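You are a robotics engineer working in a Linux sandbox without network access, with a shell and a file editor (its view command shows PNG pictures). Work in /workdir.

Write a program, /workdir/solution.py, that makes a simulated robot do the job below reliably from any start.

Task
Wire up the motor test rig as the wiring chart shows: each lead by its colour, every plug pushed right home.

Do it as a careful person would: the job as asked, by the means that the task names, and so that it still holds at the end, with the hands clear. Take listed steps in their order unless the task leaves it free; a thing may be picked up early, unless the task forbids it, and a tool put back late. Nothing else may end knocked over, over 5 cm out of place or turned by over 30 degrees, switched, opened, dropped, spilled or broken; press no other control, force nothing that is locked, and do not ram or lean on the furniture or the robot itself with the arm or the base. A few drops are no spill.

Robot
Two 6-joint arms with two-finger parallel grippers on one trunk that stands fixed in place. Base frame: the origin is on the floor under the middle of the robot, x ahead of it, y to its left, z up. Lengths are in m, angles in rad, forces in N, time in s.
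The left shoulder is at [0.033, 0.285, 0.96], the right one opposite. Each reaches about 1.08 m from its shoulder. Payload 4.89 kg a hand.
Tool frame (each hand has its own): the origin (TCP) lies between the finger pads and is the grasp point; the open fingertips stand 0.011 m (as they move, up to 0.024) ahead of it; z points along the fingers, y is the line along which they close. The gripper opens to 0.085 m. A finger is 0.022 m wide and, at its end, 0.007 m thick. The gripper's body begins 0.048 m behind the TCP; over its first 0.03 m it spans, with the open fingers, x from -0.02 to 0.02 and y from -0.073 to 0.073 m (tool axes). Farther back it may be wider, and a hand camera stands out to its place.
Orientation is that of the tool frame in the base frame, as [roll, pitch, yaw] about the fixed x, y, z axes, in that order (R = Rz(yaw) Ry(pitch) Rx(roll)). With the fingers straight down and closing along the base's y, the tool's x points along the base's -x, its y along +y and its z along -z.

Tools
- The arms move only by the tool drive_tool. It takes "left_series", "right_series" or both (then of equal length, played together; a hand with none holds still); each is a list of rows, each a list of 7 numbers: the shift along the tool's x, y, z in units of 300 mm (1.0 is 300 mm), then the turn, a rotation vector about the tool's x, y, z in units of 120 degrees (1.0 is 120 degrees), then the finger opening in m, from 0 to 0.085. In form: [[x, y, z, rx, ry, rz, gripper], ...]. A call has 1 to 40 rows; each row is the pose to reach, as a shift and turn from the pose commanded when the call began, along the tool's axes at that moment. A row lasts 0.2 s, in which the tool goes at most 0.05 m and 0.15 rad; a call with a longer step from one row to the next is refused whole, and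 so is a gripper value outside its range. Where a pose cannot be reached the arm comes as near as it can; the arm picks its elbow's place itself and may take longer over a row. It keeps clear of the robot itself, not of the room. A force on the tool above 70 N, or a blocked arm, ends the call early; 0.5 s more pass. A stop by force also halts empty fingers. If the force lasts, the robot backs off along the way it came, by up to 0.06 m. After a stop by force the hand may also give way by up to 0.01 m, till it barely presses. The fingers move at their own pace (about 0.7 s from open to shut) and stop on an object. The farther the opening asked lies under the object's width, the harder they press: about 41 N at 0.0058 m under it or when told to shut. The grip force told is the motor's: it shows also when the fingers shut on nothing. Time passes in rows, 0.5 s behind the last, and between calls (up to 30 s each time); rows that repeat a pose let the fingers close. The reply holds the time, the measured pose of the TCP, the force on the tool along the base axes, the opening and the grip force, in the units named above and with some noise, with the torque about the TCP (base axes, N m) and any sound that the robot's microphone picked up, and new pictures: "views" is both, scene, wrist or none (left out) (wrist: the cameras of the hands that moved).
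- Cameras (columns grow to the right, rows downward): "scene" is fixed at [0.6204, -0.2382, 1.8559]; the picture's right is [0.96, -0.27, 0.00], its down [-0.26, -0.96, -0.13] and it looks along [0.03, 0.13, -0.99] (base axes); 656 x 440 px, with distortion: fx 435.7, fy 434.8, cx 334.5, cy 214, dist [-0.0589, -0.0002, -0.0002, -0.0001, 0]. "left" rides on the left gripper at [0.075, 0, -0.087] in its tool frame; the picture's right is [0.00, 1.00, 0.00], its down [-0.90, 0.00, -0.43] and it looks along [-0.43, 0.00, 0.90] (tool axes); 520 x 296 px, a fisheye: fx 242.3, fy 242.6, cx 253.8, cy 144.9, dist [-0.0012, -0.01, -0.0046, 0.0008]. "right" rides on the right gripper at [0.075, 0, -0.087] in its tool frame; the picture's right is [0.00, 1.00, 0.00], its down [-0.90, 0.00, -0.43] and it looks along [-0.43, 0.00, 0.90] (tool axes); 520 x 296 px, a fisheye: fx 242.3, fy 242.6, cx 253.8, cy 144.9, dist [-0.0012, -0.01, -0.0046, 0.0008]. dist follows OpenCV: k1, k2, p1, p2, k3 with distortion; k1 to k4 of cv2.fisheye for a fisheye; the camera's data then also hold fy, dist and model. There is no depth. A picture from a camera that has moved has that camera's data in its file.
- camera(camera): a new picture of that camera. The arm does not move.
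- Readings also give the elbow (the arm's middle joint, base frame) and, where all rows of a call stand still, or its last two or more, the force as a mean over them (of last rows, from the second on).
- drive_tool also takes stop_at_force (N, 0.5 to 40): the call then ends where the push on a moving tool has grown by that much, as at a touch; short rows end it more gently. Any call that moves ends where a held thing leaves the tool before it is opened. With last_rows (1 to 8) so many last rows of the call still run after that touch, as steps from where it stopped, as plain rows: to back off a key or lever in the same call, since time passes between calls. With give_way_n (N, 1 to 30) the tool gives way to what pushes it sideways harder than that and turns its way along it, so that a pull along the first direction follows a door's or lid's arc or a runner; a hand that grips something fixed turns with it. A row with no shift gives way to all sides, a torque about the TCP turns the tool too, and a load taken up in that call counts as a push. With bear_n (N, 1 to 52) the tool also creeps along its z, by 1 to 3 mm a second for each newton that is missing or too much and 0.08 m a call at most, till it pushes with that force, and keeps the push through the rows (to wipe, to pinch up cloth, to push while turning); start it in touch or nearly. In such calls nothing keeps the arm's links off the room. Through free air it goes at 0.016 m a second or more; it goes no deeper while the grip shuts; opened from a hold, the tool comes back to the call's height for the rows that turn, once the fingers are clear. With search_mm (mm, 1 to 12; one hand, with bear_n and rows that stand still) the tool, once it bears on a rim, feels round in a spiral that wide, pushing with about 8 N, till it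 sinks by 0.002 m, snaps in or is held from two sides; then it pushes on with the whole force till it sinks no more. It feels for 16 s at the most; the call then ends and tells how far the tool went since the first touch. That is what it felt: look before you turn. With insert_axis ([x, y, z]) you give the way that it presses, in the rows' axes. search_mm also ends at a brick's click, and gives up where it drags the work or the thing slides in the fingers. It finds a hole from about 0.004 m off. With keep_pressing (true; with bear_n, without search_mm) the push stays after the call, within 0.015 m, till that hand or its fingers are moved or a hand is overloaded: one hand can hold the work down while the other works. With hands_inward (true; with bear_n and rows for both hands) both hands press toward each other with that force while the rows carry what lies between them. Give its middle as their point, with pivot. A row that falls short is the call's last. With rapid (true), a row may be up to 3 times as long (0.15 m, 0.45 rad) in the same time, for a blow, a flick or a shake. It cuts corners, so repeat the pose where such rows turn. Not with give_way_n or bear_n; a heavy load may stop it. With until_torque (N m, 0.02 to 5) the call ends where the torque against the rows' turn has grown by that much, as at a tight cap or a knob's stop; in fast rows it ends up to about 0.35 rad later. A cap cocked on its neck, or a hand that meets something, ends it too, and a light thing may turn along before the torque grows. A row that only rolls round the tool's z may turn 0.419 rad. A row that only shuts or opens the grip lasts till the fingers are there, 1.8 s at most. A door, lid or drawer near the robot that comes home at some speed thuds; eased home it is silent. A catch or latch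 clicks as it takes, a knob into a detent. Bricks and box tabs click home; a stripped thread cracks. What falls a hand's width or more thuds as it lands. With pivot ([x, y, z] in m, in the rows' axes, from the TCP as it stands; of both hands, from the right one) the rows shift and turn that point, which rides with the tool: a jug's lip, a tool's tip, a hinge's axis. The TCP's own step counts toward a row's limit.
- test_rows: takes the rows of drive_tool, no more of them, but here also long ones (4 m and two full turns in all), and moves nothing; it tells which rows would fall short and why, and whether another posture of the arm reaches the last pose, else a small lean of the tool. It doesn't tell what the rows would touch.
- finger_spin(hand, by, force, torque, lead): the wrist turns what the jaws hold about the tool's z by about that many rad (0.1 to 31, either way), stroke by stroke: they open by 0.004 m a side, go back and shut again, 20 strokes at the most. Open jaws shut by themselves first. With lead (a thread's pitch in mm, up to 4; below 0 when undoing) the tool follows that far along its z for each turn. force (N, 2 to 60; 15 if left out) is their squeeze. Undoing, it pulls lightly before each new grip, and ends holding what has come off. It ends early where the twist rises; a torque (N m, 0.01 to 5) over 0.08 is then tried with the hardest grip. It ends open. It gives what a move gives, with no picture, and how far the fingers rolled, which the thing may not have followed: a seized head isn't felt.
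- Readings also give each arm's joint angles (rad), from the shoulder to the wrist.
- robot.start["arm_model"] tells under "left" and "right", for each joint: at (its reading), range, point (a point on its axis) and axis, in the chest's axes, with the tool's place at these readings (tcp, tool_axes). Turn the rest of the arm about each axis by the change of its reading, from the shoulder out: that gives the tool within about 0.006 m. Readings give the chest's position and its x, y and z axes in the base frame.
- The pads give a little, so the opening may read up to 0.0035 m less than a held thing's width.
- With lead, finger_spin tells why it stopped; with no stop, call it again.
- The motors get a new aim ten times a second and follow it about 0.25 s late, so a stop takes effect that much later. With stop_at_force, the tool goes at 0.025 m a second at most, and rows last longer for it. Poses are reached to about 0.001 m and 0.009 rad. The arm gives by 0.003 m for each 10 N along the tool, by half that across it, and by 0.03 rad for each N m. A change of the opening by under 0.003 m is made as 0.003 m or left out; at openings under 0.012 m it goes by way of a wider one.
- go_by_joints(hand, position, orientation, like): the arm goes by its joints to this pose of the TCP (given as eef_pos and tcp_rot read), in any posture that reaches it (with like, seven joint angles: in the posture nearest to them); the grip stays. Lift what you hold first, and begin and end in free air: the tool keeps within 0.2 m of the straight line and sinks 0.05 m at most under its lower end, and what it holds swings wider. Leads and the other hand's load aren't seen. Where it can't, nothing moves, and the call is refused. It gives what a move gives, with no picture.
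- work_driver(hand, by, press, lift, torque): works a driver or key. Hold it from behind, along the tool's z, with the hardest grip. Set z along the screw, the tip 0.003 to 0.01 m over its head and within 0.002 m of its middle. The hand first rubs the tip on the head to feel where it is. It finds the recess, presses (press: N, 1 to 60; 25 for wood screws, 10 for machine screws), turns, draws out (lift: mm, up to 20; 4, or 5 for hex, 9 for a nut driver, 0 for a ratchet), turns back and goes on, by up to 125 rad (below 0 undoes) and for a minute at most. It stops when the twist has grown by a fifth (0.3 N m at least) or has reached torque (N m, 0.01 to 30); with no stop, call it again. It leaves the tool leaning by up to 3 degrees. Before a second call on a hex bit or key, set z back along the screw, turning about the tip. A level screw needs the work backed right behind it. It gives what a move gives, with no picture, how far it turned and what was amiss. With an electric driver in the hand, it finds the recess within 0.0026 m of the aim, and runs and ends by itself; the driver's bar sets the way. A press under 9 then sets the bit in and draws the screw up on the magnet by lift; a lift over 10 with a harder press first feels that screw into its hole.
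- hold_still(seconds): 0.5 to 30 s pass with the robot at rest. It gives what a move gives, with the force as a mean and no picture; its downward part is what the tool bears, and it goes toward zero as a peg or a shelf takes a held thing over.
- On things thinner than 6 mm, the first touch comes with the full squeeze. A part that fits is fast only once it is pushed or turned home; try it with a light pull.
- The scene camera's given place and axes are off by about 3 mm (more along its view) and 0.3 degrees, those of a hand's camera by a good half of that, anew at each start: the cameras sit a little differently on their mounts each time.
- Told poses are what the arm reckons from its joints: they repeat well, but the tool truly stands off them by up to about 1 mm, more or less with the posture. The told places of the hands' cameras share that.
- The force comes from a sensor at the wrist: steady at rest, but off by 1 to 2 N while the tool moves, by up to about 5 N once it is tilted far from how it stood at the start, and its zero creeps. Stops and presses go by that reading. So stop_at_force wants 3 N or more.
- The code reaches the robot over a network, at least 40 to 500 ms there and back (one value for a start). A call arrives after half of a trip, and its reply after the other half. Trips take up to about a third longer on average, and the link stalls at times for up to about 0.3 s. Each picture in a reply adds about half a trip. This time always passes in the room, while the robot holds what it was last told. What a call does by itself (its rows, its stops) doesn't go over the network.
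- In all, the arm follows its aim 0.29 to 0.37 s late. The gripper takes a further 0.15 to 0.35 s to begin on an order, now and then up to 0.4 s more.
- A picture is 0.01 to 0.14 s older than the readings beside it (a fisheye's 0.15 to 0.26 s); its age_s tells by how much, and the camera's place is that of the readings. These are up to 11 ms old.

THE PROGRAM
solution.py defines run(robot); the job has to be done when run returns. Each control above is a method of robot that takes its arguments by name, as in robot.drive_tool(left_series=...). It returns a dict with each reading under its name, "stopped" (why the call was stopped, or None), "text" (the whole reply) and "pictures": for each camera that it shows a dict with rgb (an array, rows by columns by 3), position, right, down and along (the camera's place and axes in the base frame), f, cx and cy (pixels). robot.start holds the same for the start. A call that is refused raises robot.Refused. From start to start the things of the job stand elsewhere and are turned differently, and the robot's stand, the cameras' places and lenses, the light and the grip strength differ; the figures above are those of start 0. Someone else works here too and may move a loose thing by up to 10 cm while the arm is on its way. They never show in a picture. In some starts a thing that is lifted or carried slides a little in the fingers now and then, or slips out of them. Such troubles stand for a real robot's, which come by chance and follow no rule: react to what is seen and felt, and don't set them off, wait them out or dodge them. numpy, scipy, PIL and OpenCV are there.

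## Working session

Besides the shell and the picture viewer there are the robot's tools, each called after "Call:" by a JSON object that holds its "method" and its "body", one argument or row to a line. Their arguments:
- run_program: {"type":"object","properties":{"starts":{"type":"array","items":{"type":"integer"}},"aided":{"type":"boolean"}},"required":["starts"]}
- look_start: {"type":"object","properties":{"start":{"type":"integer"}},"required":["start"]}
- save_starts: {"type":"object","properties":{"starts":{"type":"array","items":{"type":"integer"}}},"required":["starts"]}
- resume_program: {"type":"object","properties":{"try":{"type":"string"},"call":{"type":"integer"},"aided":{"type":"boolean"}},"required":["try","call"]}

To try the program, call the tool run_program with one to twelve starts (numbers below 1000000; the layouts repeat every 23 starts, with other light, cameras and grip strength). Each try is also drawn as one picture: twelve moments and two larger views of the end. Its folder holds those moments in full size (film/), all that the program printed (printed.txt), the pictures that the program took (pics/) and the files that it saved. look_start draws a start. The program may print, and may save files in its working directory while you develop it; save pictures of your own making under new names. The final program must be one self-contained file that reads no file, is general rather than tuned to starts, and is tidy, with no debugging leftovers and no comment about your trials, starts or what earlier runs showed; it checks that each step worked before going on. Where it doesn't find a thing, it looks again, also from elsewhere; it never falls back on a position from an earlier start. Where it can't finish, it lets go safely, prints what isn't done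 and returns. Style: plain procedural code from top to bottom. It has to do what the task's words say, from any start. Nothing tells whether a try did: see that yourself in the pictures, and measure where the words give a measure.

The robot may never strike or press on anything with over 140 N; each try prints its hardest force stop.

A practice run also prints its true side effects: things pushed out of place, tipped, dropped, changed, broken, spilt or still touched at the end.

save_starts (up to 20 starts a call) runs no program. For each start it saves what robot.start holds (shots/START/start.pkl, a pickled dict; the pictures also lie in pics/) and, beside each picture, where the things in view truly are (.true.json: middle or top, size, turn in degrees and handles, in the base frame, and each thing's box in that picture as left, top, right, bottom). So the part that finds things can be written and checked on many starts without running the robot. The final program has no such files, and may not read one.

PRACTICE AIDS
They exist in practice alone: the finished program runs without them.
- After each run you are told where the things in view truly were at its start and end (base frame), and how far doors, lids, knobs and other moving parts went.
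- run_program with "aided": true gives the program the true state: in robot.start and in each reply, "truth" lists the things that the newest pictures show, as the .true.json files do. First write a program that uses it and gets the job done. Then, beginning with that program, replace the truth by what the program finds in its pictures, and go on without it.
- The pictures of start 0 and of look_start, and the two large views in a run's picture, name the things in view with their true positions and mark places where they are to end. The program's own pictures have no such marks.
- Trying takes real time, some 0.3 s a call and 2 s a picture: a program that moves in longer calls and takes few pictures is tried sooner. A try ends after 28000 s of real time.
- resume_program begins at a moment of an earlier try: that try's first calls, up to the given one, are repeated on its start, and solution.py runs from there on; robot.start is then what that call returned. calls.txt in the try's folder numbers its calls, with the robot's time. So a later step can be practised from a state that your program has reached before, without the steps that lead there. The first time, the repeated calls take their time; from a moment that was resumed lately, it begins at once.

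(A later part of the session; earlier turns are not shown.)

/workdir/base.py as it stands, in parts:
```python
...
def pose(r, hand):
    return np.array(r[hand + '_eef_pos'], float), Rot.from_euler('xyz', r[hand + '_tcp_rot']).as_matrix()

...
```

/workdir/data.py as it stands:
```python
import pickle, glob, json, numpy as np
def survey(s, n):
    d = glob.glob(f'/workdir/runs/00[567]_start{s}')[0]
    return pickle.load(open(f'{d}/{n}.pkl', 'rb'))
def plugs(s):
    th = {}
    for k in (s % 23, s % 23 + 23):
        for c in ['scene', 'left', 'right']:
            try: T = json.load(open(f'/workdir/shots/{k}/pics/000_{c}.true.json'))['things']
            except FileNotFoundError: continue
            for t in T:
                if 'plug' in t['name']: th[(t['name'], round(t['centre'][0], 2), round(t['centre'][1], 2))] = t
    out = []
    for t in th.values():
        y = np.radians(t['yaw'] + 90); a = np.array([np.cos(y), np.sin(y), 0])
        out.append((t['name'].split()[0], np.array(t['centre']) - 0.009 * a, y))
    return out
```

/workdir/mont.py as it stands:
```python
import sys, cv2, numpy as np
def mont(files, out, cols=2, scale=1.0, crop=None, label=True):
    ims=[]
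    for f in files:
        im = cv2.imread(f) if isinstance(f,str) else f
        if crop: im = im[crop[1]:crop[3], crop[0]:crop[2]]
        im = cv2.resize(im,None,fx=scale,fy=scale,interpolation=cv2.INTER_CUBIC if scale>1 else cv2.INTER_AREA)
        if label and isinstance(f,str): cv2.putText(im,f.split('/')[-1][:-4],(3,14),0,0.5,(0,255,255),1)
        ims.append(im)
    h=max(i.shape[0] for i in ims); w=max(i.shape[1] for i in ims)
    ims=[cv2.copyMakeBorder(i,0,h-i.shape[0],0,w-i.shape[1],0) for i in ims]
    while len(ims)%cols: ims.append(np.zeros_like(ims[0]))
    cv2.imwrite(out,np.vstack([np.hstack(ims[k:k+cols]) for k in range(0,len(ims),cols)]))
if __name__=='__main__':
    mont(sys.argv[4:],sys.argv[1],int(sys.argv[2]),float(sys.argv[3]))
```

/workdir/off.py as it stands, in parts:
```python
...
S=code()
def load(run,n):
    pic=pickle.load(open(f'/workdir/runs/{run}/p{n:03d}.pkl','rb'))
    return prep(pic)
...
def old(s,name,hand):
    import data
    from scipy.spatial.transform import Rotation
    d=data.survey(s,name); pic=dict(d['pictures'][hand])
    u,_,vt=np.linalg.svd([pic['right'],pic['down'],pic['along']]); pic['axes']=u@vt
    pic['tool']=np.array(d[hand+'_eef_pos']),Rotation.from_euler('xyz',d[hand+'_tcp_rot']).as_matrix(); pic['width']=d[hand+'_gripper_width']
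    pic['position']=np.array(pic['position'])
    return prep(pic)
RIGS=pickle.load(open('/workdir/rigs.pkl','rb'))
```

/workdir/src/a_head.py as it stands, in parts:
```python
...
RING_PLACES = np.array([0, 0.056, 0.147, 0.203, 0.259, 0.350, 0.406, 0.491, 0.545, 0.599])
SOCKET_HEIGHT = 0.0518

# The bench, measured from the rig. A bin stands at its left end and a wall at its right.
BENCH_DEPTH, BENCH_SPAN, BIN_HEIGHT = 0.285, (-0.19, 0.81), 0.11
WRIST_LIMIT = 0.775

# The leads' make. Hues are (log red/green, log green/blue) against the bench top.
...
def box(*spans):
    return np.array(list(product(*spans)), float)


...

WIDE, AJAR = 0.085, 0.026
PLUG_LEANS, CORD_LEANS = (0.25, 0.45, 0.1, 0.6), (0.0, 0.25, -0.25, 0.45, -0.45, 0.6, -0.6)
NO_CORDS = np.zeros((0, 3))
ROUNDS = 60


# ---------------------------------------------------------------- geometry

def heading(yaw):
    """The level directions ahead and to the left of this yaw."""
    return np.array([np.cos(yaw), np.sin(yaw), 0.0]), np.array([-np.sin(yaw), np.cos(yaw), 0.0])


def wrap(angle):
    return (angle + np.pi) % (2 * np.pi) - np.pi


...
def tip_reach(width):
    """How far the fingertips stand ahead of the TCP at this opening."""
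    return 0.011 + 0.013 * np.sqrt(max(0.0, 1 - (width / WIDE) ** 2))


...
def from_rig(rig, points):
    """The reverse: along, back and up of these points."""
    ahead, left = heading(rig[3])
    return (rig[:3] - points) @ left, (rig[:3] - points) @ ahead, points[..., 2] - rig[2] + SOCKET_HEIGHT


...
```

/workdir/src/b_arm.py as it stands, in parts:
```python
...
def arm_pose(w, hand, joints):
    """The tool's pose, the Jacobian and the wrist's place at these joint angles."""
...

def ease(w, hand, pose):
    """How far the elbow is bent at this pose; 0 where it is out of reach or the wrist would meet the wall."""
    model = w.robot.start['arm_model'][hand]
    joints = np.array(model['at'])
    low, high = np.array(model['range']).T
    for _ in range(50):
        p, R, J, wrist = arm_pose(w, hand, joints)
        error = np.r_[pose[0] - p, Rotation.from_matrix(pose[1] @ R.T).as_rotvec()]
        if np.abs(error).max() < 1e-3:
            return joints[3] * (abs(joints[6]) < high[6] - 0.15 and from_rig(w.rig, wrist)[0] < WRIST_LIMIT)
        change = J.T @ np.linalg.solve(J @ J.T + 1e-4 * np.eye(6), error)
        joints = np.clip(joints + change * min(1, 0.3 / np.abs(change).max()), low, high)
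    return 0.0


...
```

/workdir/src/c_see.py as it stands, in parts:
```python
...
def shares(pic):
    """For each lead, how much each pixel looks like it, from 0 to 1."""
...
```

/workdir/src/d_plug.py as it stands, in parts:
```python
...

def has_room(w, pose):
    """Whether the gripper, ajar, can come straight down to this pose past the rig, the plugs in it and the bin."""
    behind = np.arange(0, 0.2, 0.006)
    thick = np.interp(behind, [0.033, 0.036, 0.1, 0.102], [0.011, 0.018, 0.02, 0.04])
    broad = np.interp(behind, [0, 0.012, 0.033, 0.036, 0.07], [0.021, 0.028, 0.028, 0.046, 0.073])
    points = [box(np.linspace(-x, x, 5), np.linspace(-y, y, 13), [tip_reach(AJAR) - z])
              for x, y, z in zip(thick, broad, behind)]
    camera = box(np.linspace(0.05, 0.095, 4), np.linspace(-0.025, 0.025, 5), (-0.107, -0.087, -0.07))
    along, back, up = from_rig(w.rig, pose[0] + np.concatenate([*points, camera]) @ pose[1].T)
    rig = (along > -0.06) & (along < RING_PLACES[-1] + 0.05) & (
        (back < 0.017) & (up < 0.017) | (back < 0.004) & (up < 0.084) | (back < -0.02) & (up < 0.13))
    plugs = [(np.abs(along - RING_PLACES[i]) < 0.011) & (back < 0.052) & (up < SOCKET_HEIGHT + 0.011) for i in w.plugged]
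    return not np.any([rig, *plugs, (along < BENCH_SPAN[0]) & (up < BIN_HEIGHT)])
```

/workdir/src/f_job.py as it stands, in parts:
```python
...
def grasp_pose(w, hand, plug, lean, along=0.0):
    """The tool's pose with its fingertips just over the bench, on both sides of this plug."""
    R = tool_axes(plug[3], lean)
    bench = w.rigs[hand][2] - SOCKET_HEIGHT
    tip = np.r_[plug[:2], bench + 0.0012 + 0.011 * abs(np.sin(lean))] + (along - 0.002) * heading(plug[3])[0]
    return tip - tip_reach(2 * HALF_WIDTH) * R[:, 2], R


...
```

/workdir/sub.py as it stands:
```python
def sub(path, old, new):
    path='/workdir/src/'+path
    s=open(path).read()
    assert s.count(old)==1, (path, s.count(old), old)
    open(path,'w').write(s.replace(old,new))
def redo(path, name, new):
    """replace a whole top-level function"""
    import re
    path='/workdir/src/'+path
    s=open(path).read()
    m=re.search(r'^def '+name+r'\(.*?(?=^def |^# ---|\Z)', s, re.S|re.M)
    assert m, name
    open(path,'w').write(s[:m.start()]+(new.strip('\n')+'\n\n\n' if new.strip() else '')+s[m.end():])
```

```bash
cd /workdir && cat off.py t26.py t27.py t21.py; ls runs | tail -30
```

```text
"""offline helpers: load saved pictures into the form look() gives"""
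import pickle, importlib.util, numpy as np, cv2, glob, types
def code():
    src=''.join(open(f).read() for f in sorted(glob.glob('/workdir/src/[a-y]_*.py')))
    m=types.ModuleType('S'); exec(compile(src,'S','exec'),m.__dict__); return m
S=code()
def load(run,n):
    pic=pickle.load(open(f'/workdir/runs/{run}/p{n:03d}.pkl','rb'))
    return prep(pic)
def prep(pic):
    rgb=pic['rgb'].astype(np.float32)+4
    rows,columns=rgb.shape[:2]
    pic['log']=np.log(rgb/np.median(rgb[:int(0.57*rows),columns//6:-columns//6].reshape(-1,3),axis=0))
    pic['clear']=S.past_the_fingers(pic)
    return pic
def truths(pic,colour=None):
    out=[]
    for t in pic['truth']:
        if t['name'].endswith('plug') and (colour is None or t['name'].startswith(colour)):
            yaw=np.radians(t.get('yaw',0)+90)
            out.append((t['name'].split()[0],np.r_[np.array(t['centre'])-0.009*S.axes_of(yaw)[:,0],S.wrap(yaw),0],t))
    return out
def zoom(pic,p,r=45,k=6):
    u,v=S.project(pic,p).round().astype(int)
    im=cv2.copyMakeBorder(pic['rgb'][...,::-1].copy(),200,200,200,200,0)[v-r+200:v+r+200,u-r+200:u+r+200]
    return cv2.resize(im,None,fx=k,fy=k,interpolation=cv2.INTER_CUBIC),(lambda uv:((uv-[u-r,v-r]+0.5)*k).round().astype(np.int32))
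def draw(im,f,pic,plug,col=(255,0,255)):
    A=S.axes_of(*plug[3:])
    for part in (S.BODY,S.SLEEVE):
        cv2.polylines(im,[cv2.convexHull(f(S.project(pic,plug[:3]+part@A.T)))],True,col,1)
    cv2.polylines(im,[f(S.project(pic,plug[:3]+np.outer([.016,.036],A[:,0])))],False,col,1)
def old(s,name,hand):
    import data
    from scipy.spatial.transform import Rotation
    d=data.survey(s,name); pic=dict(d['pictures'][hand])
    u,_,vt=np.linalg.svd([pic['right'],pic['down'],pic['along']]); pic['axes']=u@vt
    pic['tool']=np.array(d[hand+'_eef_pos']),Rotation.from_euler('xyz',d[hand+'_tcp_rot']).as_matrix(); pic['width']=d[hand+'_gripper_width']
    pic['position']=np.array(pic['position'])
    return prep(pic)
RIGS=pickle.load(open('/workdir/rigs.pkl','rb'))
from off import *
from mont import mont
import sys,re
def case(run,n):
    t=open(f'runs/{run}/log.txt').read()
    m=re.search(rf'p{n:03d} high (\w) (\w+) \[(.*?)\]',t); colour=m[2]; plug=np.array(m[3].split(),float); plug[4]=0
    pics=[load(run,k) for k in (n,n-2,n-1)]
    pics=[S.hide(p,p['rig'],p['plugged']) for p in pics]
    plug[2]=pics[0]['rigs'][pics[0]['hand']][2]-S.SOCKET_HEIGHT+S.HALF_WIDTH
    return pics,colour,plug
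if __name__=='__main__':
  ims=[]
  for run,n in (('010_start64',38),('010_start64',72),('010_start64',76),('010_start64',86),('010_start57',62),('010_start57',97),('010_start57',101),('010_start47',57),('010_start47',11),('010_start59',61)):
    pics,colour,plug=case(run,n); c=S.cords_near(pics,colour,plug)
    im,f=zoom(pics[0],plug[:3],r=80,k=2)
    top=np.zeros((320,130,3),np.uint8)+60
    for x,y,z in c[np.argsort(c[:,2])]: cv2.rectangle(top,(int(65+y*2600-3),int(150+x*2600-3)),(int(65+y*2600+3),int(150+x*2600+3)),(int(255-z*5000),200,int(z*5000)),-1)
    cv2.rectangle(top,(65-18,150-44),(65+18,150+44),(255,255,255),1)
    cv2.putText(im,f'{run[-2:]} {n}',(3,14),0,0.5,(0,255,255),1)
    ims.append(np.hstack([im,top]))
  mont(ims,'tmp/a.png',3,1.1)
from t26 import *
ims=[]
for run,n in (('010_start64',38),('010_start64',72),('010_start64',86),('010_start57',62),('010_start57',97),('010_start57',101),('010_start47',57),('010_start47',11),('010_start59',61),('010_start57',30)):
    pics,colour,plug=case(run,n); pic=pics[0]
    def z(pic,a,lo,hi,r=60,k=2):
        a=np.clip((a-lo)/(hi-lo),0,1)*255
        return zoom(dict(pic,rgb=cv2.applyColorMap(a.astype(np.uint8),cv2.COLORMAP_TURBO)[...,::-1]),plug[:3],r=r,k=k)[0]
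    def hat(pic,k):
        logs=cv2.GaussianBlur(pic['log'],(0,0),0.6)
        around = cv2.morphologyEx(logs.min(2), cv2.MORPH_CLOSE, cv2.getStructuringElement(cv2.MORPH_ELLIPSE, (k, k)))
        return 1-np.exp(logs.max(2)-around)
    far=min(pics[1:],key=lambda p:np.linalg.norm(p['position']-plug[:3]))
    ims.append(np.vstack([zoom(pic,plug[:3],r=60,k=2)[0],z(pic,hat(pic,13),0,0.6),z(pic,hat(pic,25),0,0.6),z(far,hat(far,25),0,0.6,40,3)]))
cv2.imwrite('tmp/a.png',cv2.resize(np.hstack(ims),None,fx=.7,fy=.7,interpolation=cv2.INTER_AREA))
from off import *
import data, types, time, collections
np.set_printoptions(precision=3,suppress=True,linewidth=200)
S.note=lambda *a: print('     ',*a)
st=pickle.load(open('shots/5/start.pkl','rb'))
W=('yellow', 'red', 'red', 'black', 'green', 'yellow', 'blue', 'blue', 'black', 'green')
for s in range(1,24):
    rig=RIGS[s]
    w=types.SimpleNamespace(robot=types.SimpleNamespace(start=st),now=st,rig=rig,rigs={h:rig for h in S.HANDS},plugged=set(),wiring=W,tries=collections.Counter())
    loose=collections.defaultdict(list)
    for c,p,y in data.plugs(s): loose[c].append(np.r_[p,S.wrap(y),0])
    plugs=S.pair_up(w,loose); t=time.time()
    res={i:S.best_hand(w,i,plugs[i]) for i in sorted(plugs)}
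    print(s)
    for i in (1,2,6,7):
        if not res[i][1]:
            pics=[S.hide(old(s,'top',h),rig,[]) for h in S.HANDS]; t=time.time()
            r=S.plan_tug(w,i,plugs[i][:3],pics,plugs[i]); print('      plug',plugs[i],r is not None,round(time.time()-t,1))
006_start10
006_start11
006_start12
006_start2
006_start3
006_start4
006_start5
006_start6
006_start7
006_start8
006_start9
007_start13
007_start14
007_start15
007_start16
007_start17
007_start18
007_start19
007_start20
007_start21
007_start22
007_start23
008_start5
009_start5
010_start47
010_start57
010_start58
010_start59
010_start64
010_start69
```

View /workdir/start0/pics/000_scene.png

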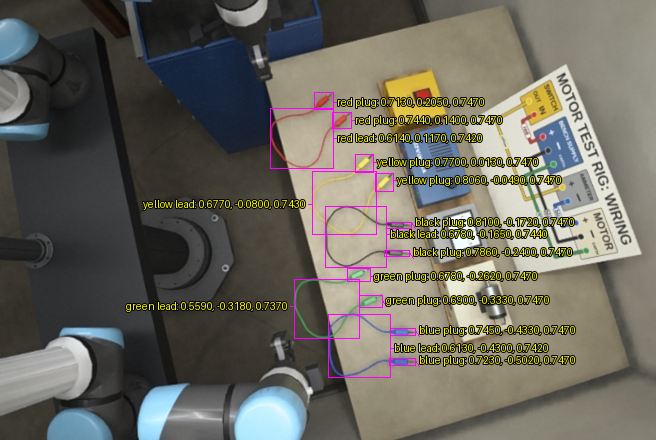

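```bash
cd /workdir && cp -r src src_v3 && cat > e1.py <<'EOF'
from sub import *
sub('a_head.py',"""# The bench, measured from the rig. A bin stands at its left end and a wall at its right.
BENCH_DEPTH, BENCH_SPAN, BIN_HEIGHT = 0.285, (-0.19, 0.81), 0.11
WRIST_LIMIT = 0.775
""","""# The bench, measured from the rig (along, back, up). A cabinet stands at its left end and a wall at its right.
BENCH_DEPTH, BENCH_SPAN = 0.285, (-0.21, 0.81)
CABINET_CORNER, WALL = (-0.215, 0.1, 0.13), 0.855
WRIST_ROOM = 0.08
""")
sub('b_arm.py','''def ease(w, hand, pose):
    """How far the elbow is bent at this pose; 0 where it is out of reach or the wrist would meet the wall."""''',
'''def near_furniture(w, points, margin=0.0):
    """Which of these points lie within this margin of the cabinet or the wall."""
    along, back, up = from_rig(w.rig, points)
    end, front, top = CABINET_CORNER
    return (along < end + margin) & (back > front - margin) & (up < top + margin) | (along > WALL - margin)


def ease(w, hand, pose):
    """How far the elbow is bent at this pose; 0 where it is out of reach or the wrist would meet the furniture."""''')
sub('b_arm.py',"from_rig(w.rig, wrist)[0] < WRIST_LIMIT)","not near_furniture(w, wrist, WRIST_ROOM))")
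redo('d_plug.py','has_room','''
def has_room(w, pose):
    """Whether the gripper, ajar, can come straight down to this pose past the rig, its plugs and the furniture."""
    behind = np.arange(0, 0.2, 0.006)
    thick = np.interp(behind, [0.033, 0.036, 0.1, 0.102], [0.011, 0.018, 0.02, 0.04])
    broad = np.interp(behind, [0, 0.012, 0.033, 0.036, 0.07], [0.021, 0.028, 0.028, 0.046, 0.073])
    gripper = [box(np.linspace(-x, x, 5), np.linspace(-y, y, 13), [tip_reach(AJAR) - z])
               for x, y, z in zip(thick, broad, behind)]
    camera = box(np.linspace(0.05, 0.095, 4), np.linspace(-0.025, 0.025, 5), (-0.107, -0.087, -0.07))
    connector = box((-0.07, -0.055), (-0.02, 0, 0.02), (-0.135, -0.115, -0.095))
    points = pose[0] + np.concatenate([*gripper, camera, connector]) @ pose[1].T
    along, back, up = from_rig(w.rig, points)
    rig = (along > -0.06) & (along < RING_PLACES[-1] + 0.05) & (
        (back < 0.017) & (up < 0.017) | (back < 0.004) & (up < 0.084) | (back < -0.02) & (up < 0.13))
    plugs = [(np.abs(along - RING_PLACES[i]) < 0.011) & (back < 0.052) & (up < SOCKET_HEIGHT + 0.011) for i in w.plugged]
    return not np.any([rig, *plugs, near_furniture(w, points)])
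''')
EOF
python3 e1.py && python3 t21.py 2>&1 | tr '\n' ' ' | sed 's/  */ /g' | fold -w 220
```

```text
1 2 tug right -0.6 [ 0.71 -0.487 0.747 0.551 0. ] [ 0.625 -0.403 0.747] 0.052 plug [ 0.757 -0.467 0.747 0.297 0. ] True 0.4 3 tug right -0.25 [ 0.759 -0.432 0.747 0.611 0. ] [ 0.728 -0.316 0.747] 0.0 plug [ 0.759 -0.432 
0.747 0.611 0. ] True 0.1 4 5 tug right 0.6 [ 0.763 -0.445 0.747 -0.119 -0. ] [ 0.732 -0.329 0.747] 0.053 plug [ 0.813 -0.428 0.747 0.279 0. ] True 0.4 tug right 0.6 [ 0.763 -0.443 0.747 -0.102 -0. ] [ 0.732 -0.327 0.747
] 0.089 plug [ 0.833 -0.497 0.747 0.279 0. ] True 0.7 6 7 8 9 tug right -0.45 [ 0.746 -0.47 0.747 0.554 0. ] [ 0.715 -0.354 0.747] 0.045 plug [ 0.787 -0.45 0.747 0.349 0. ] True 0.2 10 11 12 tug right 0.25 [ 0.806 -0.412
 0.748 -0.767 -0. ] [ 0.721 -0.328 0.748] 0.05 plug [ 0.854 -0.429 0.747 -0.349 0. ] True 0.1 tug right 0.25 [ 0.806 -0.412 0.748 -0.767 -0. ] [ 0.746 -0.309 0.748] 0.087 plug [ 0.829 -0.497 0.747 -0.349 0. ] True 0.2 13
 14 tug right -0.45 [ 0.771 -0.546 0.746 0.766 0. ] [ 0.686 -0.461 0.746] 0.046 plug [ 0.806 -0.517 0.747 0.663 0. ] True 0.1 15 16 tug right -0.45 [ 0.736 -0.515 0.747 0.471 0. ] [ 0.736 -0.395 0.747] 0.0 plug [ 0.736 -
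0.515 0.747 0.471 0. ] True 0.1 17 tug right 0.0 [ 0.759 -0.386 0.746 0.263 0. ] [ 0.728 -0.27 0.746] 0.07 plug [ 0.805 -0.44 0.747 0.436 0. ] True 0.2 18 tug right -0.45 [ 0.764 -0.519 0.747 0.582 0. ] [ 0.704 -0.415 0.
747] 0.046 plug [ 0.798 -0.489 0.747 0.681 0. ] True 0.2 tug right -0.25 [ 0.771 -0.513 0.747 0.691 0. ] [ 0.711 -0.409 0.747] 0.078 plug [ 0.843 -0.545 0.747 0.681 0. ] True 0.4 19 tug right -0.25 [ 0.723 -0.496 0.747 0
.681 0. ] [ 0.723 -0.376 0.747] 0.0 plug [ 0.723 -0.496 0.747 0.681 0. ] True 0.1 20 21 tug left -0.6 [0.781 0.4 0.747 0.332 0. ] [0.697 0.315 0.747] 0.0 plug [0.781 0.4 0.747 0.332 0. ] True 0.1 22 tug right -0.6 [ 0.71
 -0.53 0.746 0.418 0. ] [ 0.679 -0.414 0.746] 0.067 plug [ 0.777 -0.525 0.747 -0.087 0. ] True 0.8 23 
```

```bash
cd /workdir && cat > t28.py <<'EOF'
from off import *
import data, types, time, collections
np.set_printoptions(precision=3,suppress=True,linewidth=200)
S.note=lambda *a: print('     ',*a)
st=pickle.load(open('shots/5/start.pkl','rb'))
W=('yellow', 'red', 'red', 'black', 'green', 'yellow', 'blue', 'blue', 'black', 'green')
def ik(w,hand,pose):
    model = w.robot.start['arm_model'][hand]
    joints = np.array(model['at']); low, high = np.array(model['range']).T
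    for _ in range(50):
        p, R, J, wrist = S.arm_pose(w, hand, joints)
        error = np.r_[pose[0] - p, S.Rotation.from_matrix(pose[1] @ R.T).as_rotvec()]
        if np.abs(error).max() < 1e-3: return joints, wrist
        change = J.T @ np.linalg.solve(J @ J.T + 1e-4 * np.eye(6), error)
        joints = np.clip(joints + change * min(1, 0.3 / np.abs(change).max()), low, high)
    return None,None
if __name__=='__main__':
  for s in (13,21,18,11,4):
    rig=RIGS[s]
    w=types.SimpleNamespace(robot=types.SimpleNamespace(start=st),now=st,rig=rig,rigs={h:rig for h in S.HANDS},plugged=set(),wiring=W,tries=collections.Counter())
    for c,p,y in data.plugs(s):
        plug=np.r_[p,S.wrap(y),0]
        if S.from_rig(rig,plug[:3])[0]<-0.09:
            print(s,c,np.array(S.from_rig(rig,plug[:3])),plug[3].round(2))
            for lean in S.PLUG_LEANS:
                pose=S.grasp_pose(w,'left',plug,lean); j,wr=ik(w,'left',pose)
                print('   ',lean,S.has_room(w,pose),round(S.ease(w,'left',pose),2),None if wr is None else np.array(S.from_rig(rig,wr)))
EOF
python3 t28.py; python3 - <<'EOF'
import pickle,numpy as np
np.set_printoptions(precision=3,suppress=True,linewidth=200)
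st=pickle.load(open('/workdir/shots/5/start.pkl','rb'))
m=st['arm_model']['left']
for k in m: print(k,np.array(m[k]))
EOF
```

```text
13 red [-0.172  0.025  0.006] 0.05
    0.25 False 1.5 [-0.284  0.203  0.237]
    0.45 False 0.0 [-0.282  0.247  0.202]
    0.1 True 1.36 [-0.286  0.166  0.257]
    0.6 False 0.0 [-0.281  0.274  0.17 ]
13 red [-0.1    0.021  0.006] 0.05
    0.25 True 1.46 [-0.223  0.187  0.237]
    0.45 True 0.0 [-0.221  0.229  0.202]
    0.1 True 1.31 [-0.225  0.15   0.257]
    0.6 True 0.0 [-0.22   0.256  0.17 ]
21 red [-0.155  0.078  0.006] 0.33
    0.25 False 1.67 [-0.245  0.256  0.237]
    0.45 False 0.0 [-0.231  0.295  0.203]
    0.1 False 1.55 [-0.256  0.223  0.257]
    0.6 True 0.0 [-0.222  0.319  0.171]
18 red [-0.115  0.048  0.007] -0.19
    0.25 True 1.56 [-0.25   0.219  0.238]
    0.45 True 0.0 [-0.258  0.264  0.203]
    0.1 True 1.42 [-0.243  0.181  0.257]
    0.6 True 0.0 [-0.263  0.292  0.172]
11 red [-0.104  0.061  0.005] -0.26
    0.25 True 1.61 [-0.235  0.239  0.239]
    0.45 True 0.0 [-0.246  0.284  0.205]
    0.1 True 1.48 [-0.227  0.2    0.257]
    0.6 True 0.0 [-0.253  0.314  0.174]
4 red [-0.104  0.134  0.005] -0.58
    0.25 True 1.84 [-0.25   0.309  0.243]
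    0.45 False 1.96 [-0.271  0.354  0.214]
    0.1 True 1.73 [-0.233  0.274  0.258]
    0.6 False 0.0 [-0.284  0.384  0.186]
at [0.112 0.076 0.    1.542 1.619 1.571 0.112]
range [[-2.967  2.967]
 [-1.658  1.955]
 [ 0.     0.   ]
 [ 0.035  2.862]
 [-1.152  4.765]
 [-2.967  2.967]
 [-3.054  3.054]]
point [[0.06  0.42  0.   ]
 [0.045 0.283 0.   ]
 [0.045 0.283 0.   ]
 [0.091 0.409 0.424]
 [0.48  0.366 0.405]
 [0.466 0.24  0.405]
 [0.566 0.228 0.305]]
axis [[ 0.     0.    -1.   ]
 [ 0.112  0.994  0.   ]
 [ 0.     0.     0.   ]
 [ 0.112  0.994  0.   ]
 [-0.112 -0.994  0.   ]
 [ 0.994 -0.112  0.001]
 [-0.001  0.     1.   ]]
slides [False False False False False False False]
tcp [0.566 0.228 0.163]
tool_axes [[-1.    -0.    -0.001]
 [-0.     1.     0.   ]
 [ 0.001  0.    -1.   ]]
```

```bash
cd /workdir && grep -n -B6 -A3 "blocked arm\|is blocked\|arm was blocked" runs/010_start59/log.txt | cut -c1-260 | head -70; ls runs/010_start59 | grep -v pkl; grep -n "stopped" runs/010_start59/log.txt | grep -v "as much as" | cut -c1-250 | head
```

```text
271-      c215 t466.1 l [0.7   0.321 0.867] e[0.1 0.8 0.6] r[-2.  0.  3.] F[-1.  1. -0.] w0.0263 
272-tug left 0.6 [0.709 0.328 0.747 0.408 0.   ] [0.649 0.224 0.747] 0.128
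273-      c217 t468.8 l [0.694 0.322 0.867] e[0.  0.6 0.9] r[-2.  2. -6.] F[-1.  1. -1.] w0.0263 r [ 0.532 -0.403  1.07 ] e[ 1.1 -0.3  0.1] r[4. 7. 3.] F[0. 0. 0.] w0.0259 
274-      c218 t470.4 l [0.694 0.321 0.866] e[-1.  -0.3 -0.2] r[ 4. -5.  3.] F[-1.  1. -0.] w0.0263 
275-      c219 t471.9 l [0.695 0.321 0.866] e[ 0.6 -0.3 -0. ] r[-2.  2.  3.] F[-1.  1. -0.] w0.0263 
276-      c220 t473.9 l [0.695 0.321 0.787] e[0.7 0.  0.6] r[-2.  0.  3.] F[-1.  1.  0.] w0.0263 
277:      c221 t477.1 l [0.698 0.316 0.788] e[ 3.3 -5.1 21.3] r[ -2. -13.   5.] F[-0.  1.  0.] w0.0263 stopped in row 8 (left hand): the arm was blocked (forearm on something outside); the comm
278-      c222 t478.6 l [0.698 0.316 0.788] e[ 0.1 -0.2  0.1] r[0. 0. 0.] F[-0.  1. -0.] w0.0263 
279-      c223 t480.3 l [0.698 0.316 0.86 ] e[ 0.4 -0.2  0.1] r[ 2. -1. -1.] F[-1.  1. -1.] w0.0263 
280-      c224 t483.1 l [0.661 0.198 0.98 ] e[ 0.1  0.1 -0.4] r[-1. -1. -2.] F[-1.  0.  0.] w0.0847 r [ 0.662 -0.402  0.98 ] e[ 0.7  0.4 -0.3] r[4. 8. 1.] F[-0. -0.  0.] w0.0851 
--
306-tug left 0.6 [0.713 0.326 0.747 0.369 0.   ] [0.653 0.222 0.747] 0.126
307-      c246 t528.0 l [0.698 0.319 0.866] e[-0.2 -0.9 -0.3] r[-1. -0. -1.] F[-1.  2.  1.] w0.0263 r [ 0.531 -0.402  1.069] e[-0.6  0.2 -0.9] r[ 4. -1. -2.] F[ 0. -0.  0.] w0.0259 
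308-      c247 t529.5 l [0.699 0.319 0.866] e[ 0.6 -0.5 -0.2] r[0. 0. 1.] F[-1.  1. -0.] w0.0263 
309-tug left 0.6 [0.715 0.328 0.747 0.36  0.   ] [0.655 0.224 0.747] 0.123
310-      c249 t532.1 l [0.7   0.322 0.866] e[ 0.2 -0.3 -0.1] r[ 1. -1.  2.] F[-0.  1. -0.] w0.0263 r [ 0.531 -0.402  1.069] e[-0.5  0.3 -0.9] r[ 4. -1. -2.] F[0. 0. 0.] w0.0259 
311-      c250 t534.0 l [0.7   0.322 0.787] e[ 0.3 -0.4  0.3] r[ 1. -1.  2.] F[-1.  1. -0.] w0.0263 
312:      c251 t537.0 l [0.704 0.319 0.793] e[ 3.5 -3.3 26.8] r[ -0. -17.   3.] F[-1.  1. -0.] w0.0263 stopped in row 7 (left hand): the arm was blocked (forearm on something outside); the comm
313-      c252 t538.5 l [0.704 0.319 0.793] e[ 0.   0.  -0.1] r[-1.  2. -0.] F[-1.  1. -0.] w0.0263 
314-      c253 t540.3 l [0.704 0.319 0.86 ] e[-0.1 -0.2 -0.2] r[-1.  2. -0.] F[-1.  1. -1.] w0.0263 
315-      c254 t543.2 l [0.731 0.097 1.01 ] e[-0.  -0.3 -0.3] r[ 4. -3. -2.] F[-1.  1.  1.] w0.0851 r [ 0.731 -0.302  1.01 ] e[0.1 0.1 0. ] r[ 6. -0. -3.] F[0. 0. 0.] w0.0847 
--
344-tug left 0.6 [0.715 0.328 0.747 0.339 0.   ] [0.655 0.224 0.747] 0.122
345-      c276 t595.1 l [0.699 0.322 0.866] e[-0.9 -0.3 -0.5] r[ 4.  5. -4.] F[-1.  1.  0.] w0.0263 r [ 0.53  -0.404  1.067] e[-1.1 -1.4 -3. ] r[ 5. -5.  1.] F[ 0.  0. -0.] w0.0255 
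346-      c277 t596.6 l [0.7   0.323 0.867] e[-0.1  0.2  0.6] r[-3. -1.  4.] F[-1.  1. -1.] w0.0263 
347-tug left 0.6 [0.713 0.328 0.747 0.369 0.   ] [0.653 0.224 0.747] 0.124
348-      c279 t599.1 l [0.699 0.322 0.867] e[ 0.4 -0.3  0.6] r[-3.  1.  1.] F[-1.  1. -1.] w0.0263 r [ 0.53  -0.404  1.067] e[-1.1 -1.5 -3. ] r[ 5. -5.  1.] F[ 0.  0. -0.] w0.0255 
349-      c280 t601.1 l [0.699 0.322 0.787] e[ 0.6 -0.3  0.2] r[-3. -1.  1.] F[-1.  1. -1.] w0.0263 
350:      c281 t604.0 l [0.702 0.319 0.793] e[ 3.5 -2.8 26.8] r[ -3. -16.   3.] F[-1.  1. -1.] w0.0263 stopped in row 7 (left hand): the arm was blocked (forearm on something outside); the comm
351-      c282 t605.6 l [0.702 0.319 0.793] e[ 0.1  0.  -0.1] r[-1.  2.  0.] F[-1.  1. -1.] w0.0263 
352-      c283 t607.4 l [0.702 0.319 0.86 ] e[ 0.  -0.3  0.1] r[ 2.  3. -1.] F[-1.  1. -1.] w0.0263 
353-      c284 t610.0 l [0.66  0.197 0.98 ] e[-0.3 -0.5  0.5] r[ 0. -1.  3.] F[-1.  0. -0.] w0.0851 r [ 0.66  -0.403  0.977] e[-1.  -0.8 -2.6] r[ 7. -4.  1.] F[ 0. -0.  0.] w0.0851 
--
361-tug left 0.6 [0.719 0.326 0.747 0.337 0.   ] [0.659 0.222 0.747] 0.119
362-      c292 t622.0 l [0.704 0.32  0.867] e[ 0.2 -0.1  0.6] r[ 2.  2. -1.] F[-1.  2. -0.] w0.0255 r [ 0.53  -0.404  1.066] e[-0.8 -1.4 -3.4] r[ 4. -3.  1.] F[0. 0. 0.] w0.0259 
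363-tug left 0.6 [0.709 0.33  0.747 0.407 0.   ] [0.649 0.226 0.747] 0.128
364-      c294 t624.8 l [0.695 0.323 0.867] e[ 0.7 -0.5  0.5] r[1. 1. 0.] F[-1.  1. -0.] w0.0255 r [ 0.53  -0.404  1.066] e[-0.9 -1.7 -3.4] r[ 4. -3. -1.] F[0. 0. 0.] w0.0259 
365-      c295 t626.3 l [0.695 0.324 0.866] e[ 0.2  0.1 -0.7] r[1. 1. 0.] F[-1.  1. -1.] w0.0255 
366-      c296 t628.3 l [0.694 0.323 0.786] e[-0.3 -0.3 -0.1] r[1. 1. 0.] F[-2.  1.  0.] w0.0255 
367:      c297 t631.4 l [0.698 0.319 0.79 ] e[ 3.  -4.3 23.3] r[  1. -14.   1.] F[-1.  1. -1.] w0.0255 stopped in row 8 (left hand): the arm was blocked (forearm on something outside); the comm
368-      c298 t632.9 l [0.698 0.319 0.79 ] e[0.1 0.  0.2] r[0. 0. 0.] F[-1.  1. -1.] w0.0255 
369-      c299 t634.6 l [0.698 0.319 0.86 ] e[ 0.1 -0.1  0.1] r[0. 0. 0.] F[-1.  1. -1.] w0.0255 
370-      c300 t637.6 l [0.731 0.097 1.01 ] e[ 0.2 -0.4 -0.1] r[-2.  1.  1.] F[-1.  0.  0.] w0.0847 r [ 0.73  -0.304  1.008] e[-0.8 -1.5 -2.3] r[ 7. -4. -2.] F[ 0.  0. -0.] w0.0851 
--
375-      c304 t642.8 r [ 0.73  -0.304  1.008] e[-0.8 -1.4 -2.3] r[ 7. -4. -2.] F[-0.  0. -0.] w0.0263 
376-tug left 0.6 [0.715 0.326 0.747 0.361 0.   ] [0.655 0.222 0.747] 0.123
377-      c305 t646.0 l [0.7   0.32  0.866] e[-0.4  0.   0.1] r[ 0. -2. -1.] F[-1.  2.  0.] w0.0259 r [ 0.53  -0.404  1.067] e[-1.  -1.6 -3.3] r[ 4. -5. -0.] F[0. 0. 0.] w0.0263 
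378-tug left 0.6 [0.713 0.328 0.747 0.378 0.   ] [0.653 0.224 0.747] 0.124
379-      c307 t648.8 l [0.698 0.321 0.867] e[-0.3 -0.7  0.5] r[ 0. -2.  1.] F[-1.  1. -0.] w0.0259 r [ 0.53  -0.404  1.067] e[-1.1 -1.7 -3.2] r[ 4. -5. -0.] F[0. 0. 0.] w0.0263 
380-      c308 t650.8 l [0.698 0.321 0.786] e[-0.2 -0.5 -0.1] r[ 0. -2.  1.] F[-1.  1. -0.] w0.0259 
381:      c309 t653.0 l [0.7   0.322 0.781] e[ 2.2 -0.3 14.8] r[  2. -17.   2.] F[-1.  1. -1.] w0.0259 stopped in row 7 (left hand): the arm was blocked (forearm on something outside); the comm
382-      c310 t654.6 l [0.701 0.321 0.781] e[ 0.3 -0.1  0.1] r[0. 0. 0.] F[-1.  1. -1.] w0.0259 
383-      c311 t656.3 l [0.702 0.322 0.858] e[ 1.5  0.5 -2. ] r[-1.  2.  0.] F[-1.  1. -0.] w0.0259 
384-      c312 t659.1 l [0.662 0.198 0.978] e[ 1.3  0.6 -1.7] r[ 0.  5. -4.] F[-1.  0.  0.] w0.0847 r [ 0.66  -0.404  0.977] e[-1.  -1.5 -2.9] r[ 6. -4. -1.] F[-0.  0.  0.] w0.0851 
--
393-      c320 t670.6 l [0.703 0.321 0.865] e[ 0.7  0.8 -1.8] r[-0.  5.  1.] F[-1.  2.  0.] w0.0263 r [ 0.53  -0.404  1.067] e[-0.9 -1.2 -3.2] r[ 6. -3. -0.] F[0. 0. 0.] w0.0255 
394-      c321 t672.2 l [0.702 0.32  0.866] e[ 0.2  0.2 -0.2] r[-0.  5.  1.] F[-1.  1. -1.] w0.0263 
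395-tug left 0.6 [0.715 0.328 0.747 0.344 0.   ] [0.655 0.224 0.747] 0.123
396-      c323 t674.9 l [0.701 0.322 0.866] e[ 1.  -0.1 -0. ] r[-0.  5. -1.] F[-1.  1. -1.] w0.0263 r [ 0.53  -0.404  1.067] e[-1.  -1.4 -3.2] r[ 6. -3. -0.] F[0. 0. 0.] w0.0255 
397-      c324 t676.4 l [0.7   0.322 0.866] e[-0.6 -0.1 -0.3] r[-2. -7. -1.] F[-1.  1. -1.] w0.0263 
398-      c325 t678.3 l [0.7   0.323 0.786] e[-0.3  0.3 -0.1] r[-2. -7. -1.] F[-0.  1. -0.] w0.0263 
399:      c326 t681.0 l [0.702 0.321 0.795] e[ 2.3 -1.7 29. ] r[ -1. -22.   0.] F[-1.  1. -0.] w0.0263 stopped in row 6 (left hand): the arm was blocked (forearm on something outside); the comm
400-      c327 t682.6 l [0.702 0.32  0.796] e[ 0.1 -0.2  0.3] r[0. 0. 0.] F[-1.  1. -1.] w0.0263 
401-      c328 t684.4 l [0.703 0.32  0.86 ] e[ 0.3 -0.1  0.3] r[2. 1. 1.] F[-1.  1. -1.] w0.0263 
402-      c329 t687.3 l [0.731 0.097 1.01 ] e[ 0.1 -0.3  0.6] r[-1. -1.  3.] F[-1.  0.  0.] w0.0851 r [ 0.731 -0.304  1.008] e[-0.3 -1.  -2.2] r[ 6. -2. -3.] F[0. 0. 0.] w0.0851 
--
407-      c333 t692.2 r [ 0.731 -0.304  1.008] e[-0.3 -1.1 -2.2] r[ 6. -4. -3.] F[0. 0. 1.] w0.0263 
408-tug left 0.6 [0.715 0.328 0.747 0.366 0.   ] [0.655 0.224 0.747] 0.122
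409-      c334 t695.3 l [0.7   0.322 0.867] e[-0.1 -0.4  0.3] r[ 1.  1. -1.] F[-1.  2.  0.] w0.0263 r [ 0.531 -0.404  1.066] e[-0.5 -1.6 -3.5] r[ 6. -4. -0.] F[-0. -0.  0.] w0.0259 
410-tug left 0.6 [0.713 0.328 0.747 0.365 0.   ] [0.653 0.224 0.747] 0.124
calls.txt
film
film.png
log.txt
pics
printed.txt
solution.py
277:      c221 t477.1 l [0.698 0.316 0.788] e[ 3.3 -5.1 21.3] r[ -2. -13.   5.] F[-0.  1.  0.] w0.0263 stopped in row 8 (left hand): the arm was blocked (forearm on something outside); the comm
312:      c251 t537.0 l [0.704 0.319 0.793] e[ 3.5 -3.3 26.8] r[ -0. -17.   3.] F[-1.  1. -0.] w0.0263 stopped in row 7 (left hand): the arm was blocked (forearm on something outside); the comm
350:      c281 t604.0 l [0.702 0.319 0.793] e[ 3.5 -2.8 26.8] r[ -3. -16.   3.] F[-1.  1. -1.] w0.0263 stopped in row 7 (left hand): the arm was blocked (forearm on something outside); the comm
367:      c297 t631.4 l [0.698 0.319 0.79 ] e[ 3.  -4.3 23.3] r[  1. -14.   1.] F[-1.  1. -1.] w0.0255 stopped in row 8 (left hand): the arm was blocked (forearm on something outside); the comm
381:      c309 t653.0 l [0.7   0.322 0.781] e[ 2.2 -0.3 14.8] r[  2. -17.   2.] F[-1.  1. -1.] w0.0259 stopped in row 7 (left hand): the arm was blocked (forearm on something outside); the comm
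399:      c326 t681.0 l [0.702 0.321 0.795] e[ 2.3 -1.7 29. ] r[ -1. -22.   0.] F[-1.  1. -0.] w0.0263 stopped in row 6 (left hand): the arm was blocked (forearm on something outside); the comm
413:      c338 t702.6 l [0.702 0.319 0.792] e[ 3.6 -3.2 25.6] r[  1. -15.   2.] F[-1.  1. -0.] w0.0263 stopped in row 7 (left hand): the arm was blocked (forearm on something outside); the comm
429:      c353 t728.7 l [0.701 0.318 0.792] e[ 2.6 -3.4 25.6] r[  1. -17.   3.] F[-1.  1. -0.] w0.0263 stopped in row 7 (left hand): the arm was blocked (forearm on something outside); the comm
443:      c365 t750.7 l [0.704 0.319 0.794] e[ 3.6 -3.5 28. ] r[  4. -18.  -2.] F[-1.  1. -1.] w0.0263 stopped in row 7 (left hand): the arm was blocked (forearm on something outside); the comm
```

```bash
cd /workdir && cat > e2.py <<'EOF'
from sub import *
sub('a_head.py',"(-0.215, 0.1, 0.13), 0.855","(-0.215, 0.105, 0.135), 0.855")
sub('a_head.py',"""WIDE, AJAR = 0.085, 0.026
""","""WIDE, AJAR = 0.085, 0.026

# Points all over the gripper, ajar, in its tool frame: fingers and links, body, camera, connector.
GRIPPER = np.concatenate([
    *(box(np.linspace(-1, 1, 5) * np.interp(z, [-0.013, -0.01], [0.019, 0.011]),
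          np.linspace(-1, 1, 13) * np.interp(z, [-0.047, -0.013, -0.01, 0.011, 0.023],
                                             [0.073, 0.046, 0.028, 0.028, 0.021]), [z])
      for z in np.arange(0.0234, -0.1, -0.006)),
    box(np.linspace(-0.04, 0.04, 7), np.linspace(-0.045, 0.045, 7), np.arange(-0.078, -0.18, -0.01)),
    box(np.linspace(0.05, 0.095, 4), np.linspace(-0.025, 0.025, 5), (-0.107, -0.087, -0.07)),
    box((-0.07, -0.055), (-0.02, 0, 0.02), (-0.135, -0.115, -0.095))])

""")
redo('d_plug.py','has_room','''
def has_room(w, pose):
    """Whether the gripper, ajar, can come straight down to this pose past the rig, its plugs and the furniture."""
    points = pose[0] + GRIPPER @ pose[1].T
    along, back, up = from_rig(w.rig, points)
    rig = (along > -0.06) & (along < RING_PLACES[-1] + 0.05) & (
        (back < 0.017) & (up < 0.017) | (back < 0.004) & (up < 0.084) | (back < -0.02) & (up < 0.13))
    plugs = [(np.abs(along - RING_PLACES[i]) < 0.011) & (back < 0.052) & (up < SOCKET_HEIGHT + 0.011) for i in w.plugged]
    return not np.any([rig, *plugs, near_furniture(w, points)])
''')
EOF
python3 e2.py && python3 t28.py && python3 t21.py 2>&1 | tr '\n' ' ' | sed 's/  */ /g' | fold -w 220
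```

```text
13 red [-0.172  0.025  0.006] 0.05
    0.25 True 1.5 [-0.284  0.203  0.237]
    0.45 True 0.0 [-0.282  0.247  0.202]
    0.1 True 1.36 [-0.286  0.166  0.257]
    0.6 False 0.0 [-0.281  0.274  0.17 ]
13 red [-0.1    0.021  0.006] 0.05
    0.25 True 1.46 [-0.223  0.187  0.237]
    0.45 True 0.0 [-0.221  0.229  0.202]
    0.1 True 1.31 [-0.225  0.15   0.257]
    0.6 True 0.0 [-0.22   0.256  0.17 ]
21 red [-0.155  0.078  0.006] 0.33
    0.25 False 1.67 [-0.245  0.256  0.237]
    0.45 False 0.0 [-0.231  0.295  0.203]
    0.1 False 1.55 [-0.256  0.223  0.257]
    0.6 True 0.0 [-0.222  0.319  0.171]
18 red [-0.115  0.048  0.007] -0.19
    0.25 True 1.56 [-0.25   0.219  0.238]
    0.45 True 0.0 [-0.258  0.264  0.203]
    0.1 True 1.42 [-0.243  0.181  0.257]
    0.6 True 0.0 [-0.263  0.292  0.172]
11 red [-0.104  0.061  0.005] -0.26
    0.25 True 1.61 [-0.235  0.239  0.239]
    0.45 True 0.0 [-0.246  0.284  0.205]
    0.1 True 1.48 [-0.227  0.2    0.257]
    0.6 True 0.0 [-0.253  0.314  0.174]
4 red [-0.104  0.134  0.005] -0.58
    0.25 True 1.84 [-0.25   0.309  0.243]
    0.45 True 0.0 [-0.271  0.354  0.214]
    0.1 True 1.73 [-0.233  0.274  0.258]
    0.6 False 0.0 [-0.284  0.384  0.186]
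1 2 tug right -0.6 [ 0.71 -0.487 0.747 0.551 0. ] [ 0.625 -0.403 0.747] 0.052 plug [ 0.757 -0.467 0.747 0.297 0. ] True 0.3 3 tug right -0.25 [ 0.759 -0.432 0.747 0.611 0. ] [ 0.728 -0.316 0.747] 0.0 plug [ 0.759 -0.432 
0.747 0.611 0. ] True 0.1 4 5 tug right 0.6 [ 0.763 -0.445 0.747 -0.119 -0. ] [ 0.732 -0.329 0.747] 0.053 plug [ 0.813 -0.428 0.747 0.279 0. ] True 0.3 tug right 0.6 [ 0.763 -0.443 0.747 -0.102 -0. ] [ 0.732 -0.327 0.747
] 0.089 plug [ 0.833 -0.497 0.747 0.279 0. ] True 0.6 6 7 8 9 tug right -0.45 [ 0.746 -0.47 0.747 0.554 0. ] [ 0.715 -0.354 0.747] 0.045 plug [ 0.787 -0.45 0.747 0.349 0. ] True 0.1 10 11 12 tug right 0.25 [ 0.806 -0.412
 0.748 -0.767 -0. ] [ 0.721 -0.328 0.748] 0.05 plug [ 0.854 -0.429 0.747 -0.349 0. ] True 0.1 tug right 0.25 [ 0.806 -0.412 0.748 -0.767 -0. ] [ 0.746 -0.309 0.748] 0.087 plug [ 0.829 -0.497 0.747 -0.349 0. ] True 0.1 13
 14 tug right -0.45 [ 0.771 -0.546 0.746 0.766 0. ] [ 0.686 -0.461 0.746] 0.046 plug [ 0.806 -0.517 0.747 0.663 0. ] True 0.1 15 16 tug right -0.45 [ 0.736 -0.515 0.747 0.471 0. ] [ 0.736 -0.395 0.747] 0.0 plug [ 0.736 -
0.515 0.747 0.471 0. ] True 0.1 17 tug right 0.0 [ 0.759 -0.386 0.746 0.263 0. ] [ 0.728 -0.27 0.746] 0.07 plug [ 0.805 -0.44 0.747 0.436 0. ] True 0.1 18 tug right -0.45 [ 0.764 -0.519 0.747 0.582 0. ] [ 0.704 -0.415 0.
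747] 0.046 plug [ 0.798 -0.489 0.747 0.681 0. ] True 0.1 tug right -0.25 [ 0.771 -0.513 0.747 0.691 0. ] [ 0.711 -0.409 0.747] 0.078 plug [ 0.843 -0.545 0.747 0.681 0. ] True 0.3 19 tug right -0.25 [ 0.723 -0.496 0.747 0
.681 0. ] [ 0.723 -0.376 0.747] 0.0 plug [ 0.723 -0.496 0.747 0.681 0. ] True 0.1 20 21 tug left -0.45 [0.781 0.4 0.747 0.332 0. ] [0.721 0.296 0.747] 0.0 plug [0.781 0.4 0.747 0.332 0. ] True 0.1 22 tug right -0.6 [ 0.7
1 -0.53 0.746 0.418 0. ] [ 0.679 -0.414 0.746] 0.067 plug [ 0.777 -0.525 0.747 -0.087 0. ] True 0.6 23 
```

```bash
cd /workdir && cat > t29.py <<'EOF'
from t26 import *
def dark(pic):
    logs=cv2.GaussianBlur(pic['log'],(0,0),0.6)
    h=[1-np.exp(logs.max(2)-cv2.morphologyEx(logs.min(2), cv2.MORPH_CLOSE, cv2.getStructuringElement(cv2.MORPH_ELLIPSE, (k, k)))) for k in (13,25)]
    return np.clip(np.maximum(h[0]-0.2,h[1]-0.3)/0.3,0,1)
ims=[]
for s in range(1,24,2):
    pic=old(s,'top','right' if s%4==1 else 'left'); d=dark(pic)
    im=pic['rgb'][...,::-1].copy(); o=S.shares(pic)['black']
    im[(o>0.35)&pic['clear']]=(255,255,0); im[(d>0.25)&pic['clear']]=(255,0,255)
    ims.append(im[:250,40:480])
mont(ims,'tmp/a.png',3,1.15)
EOF
python3 t29.py
```

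```text
(no output)
```

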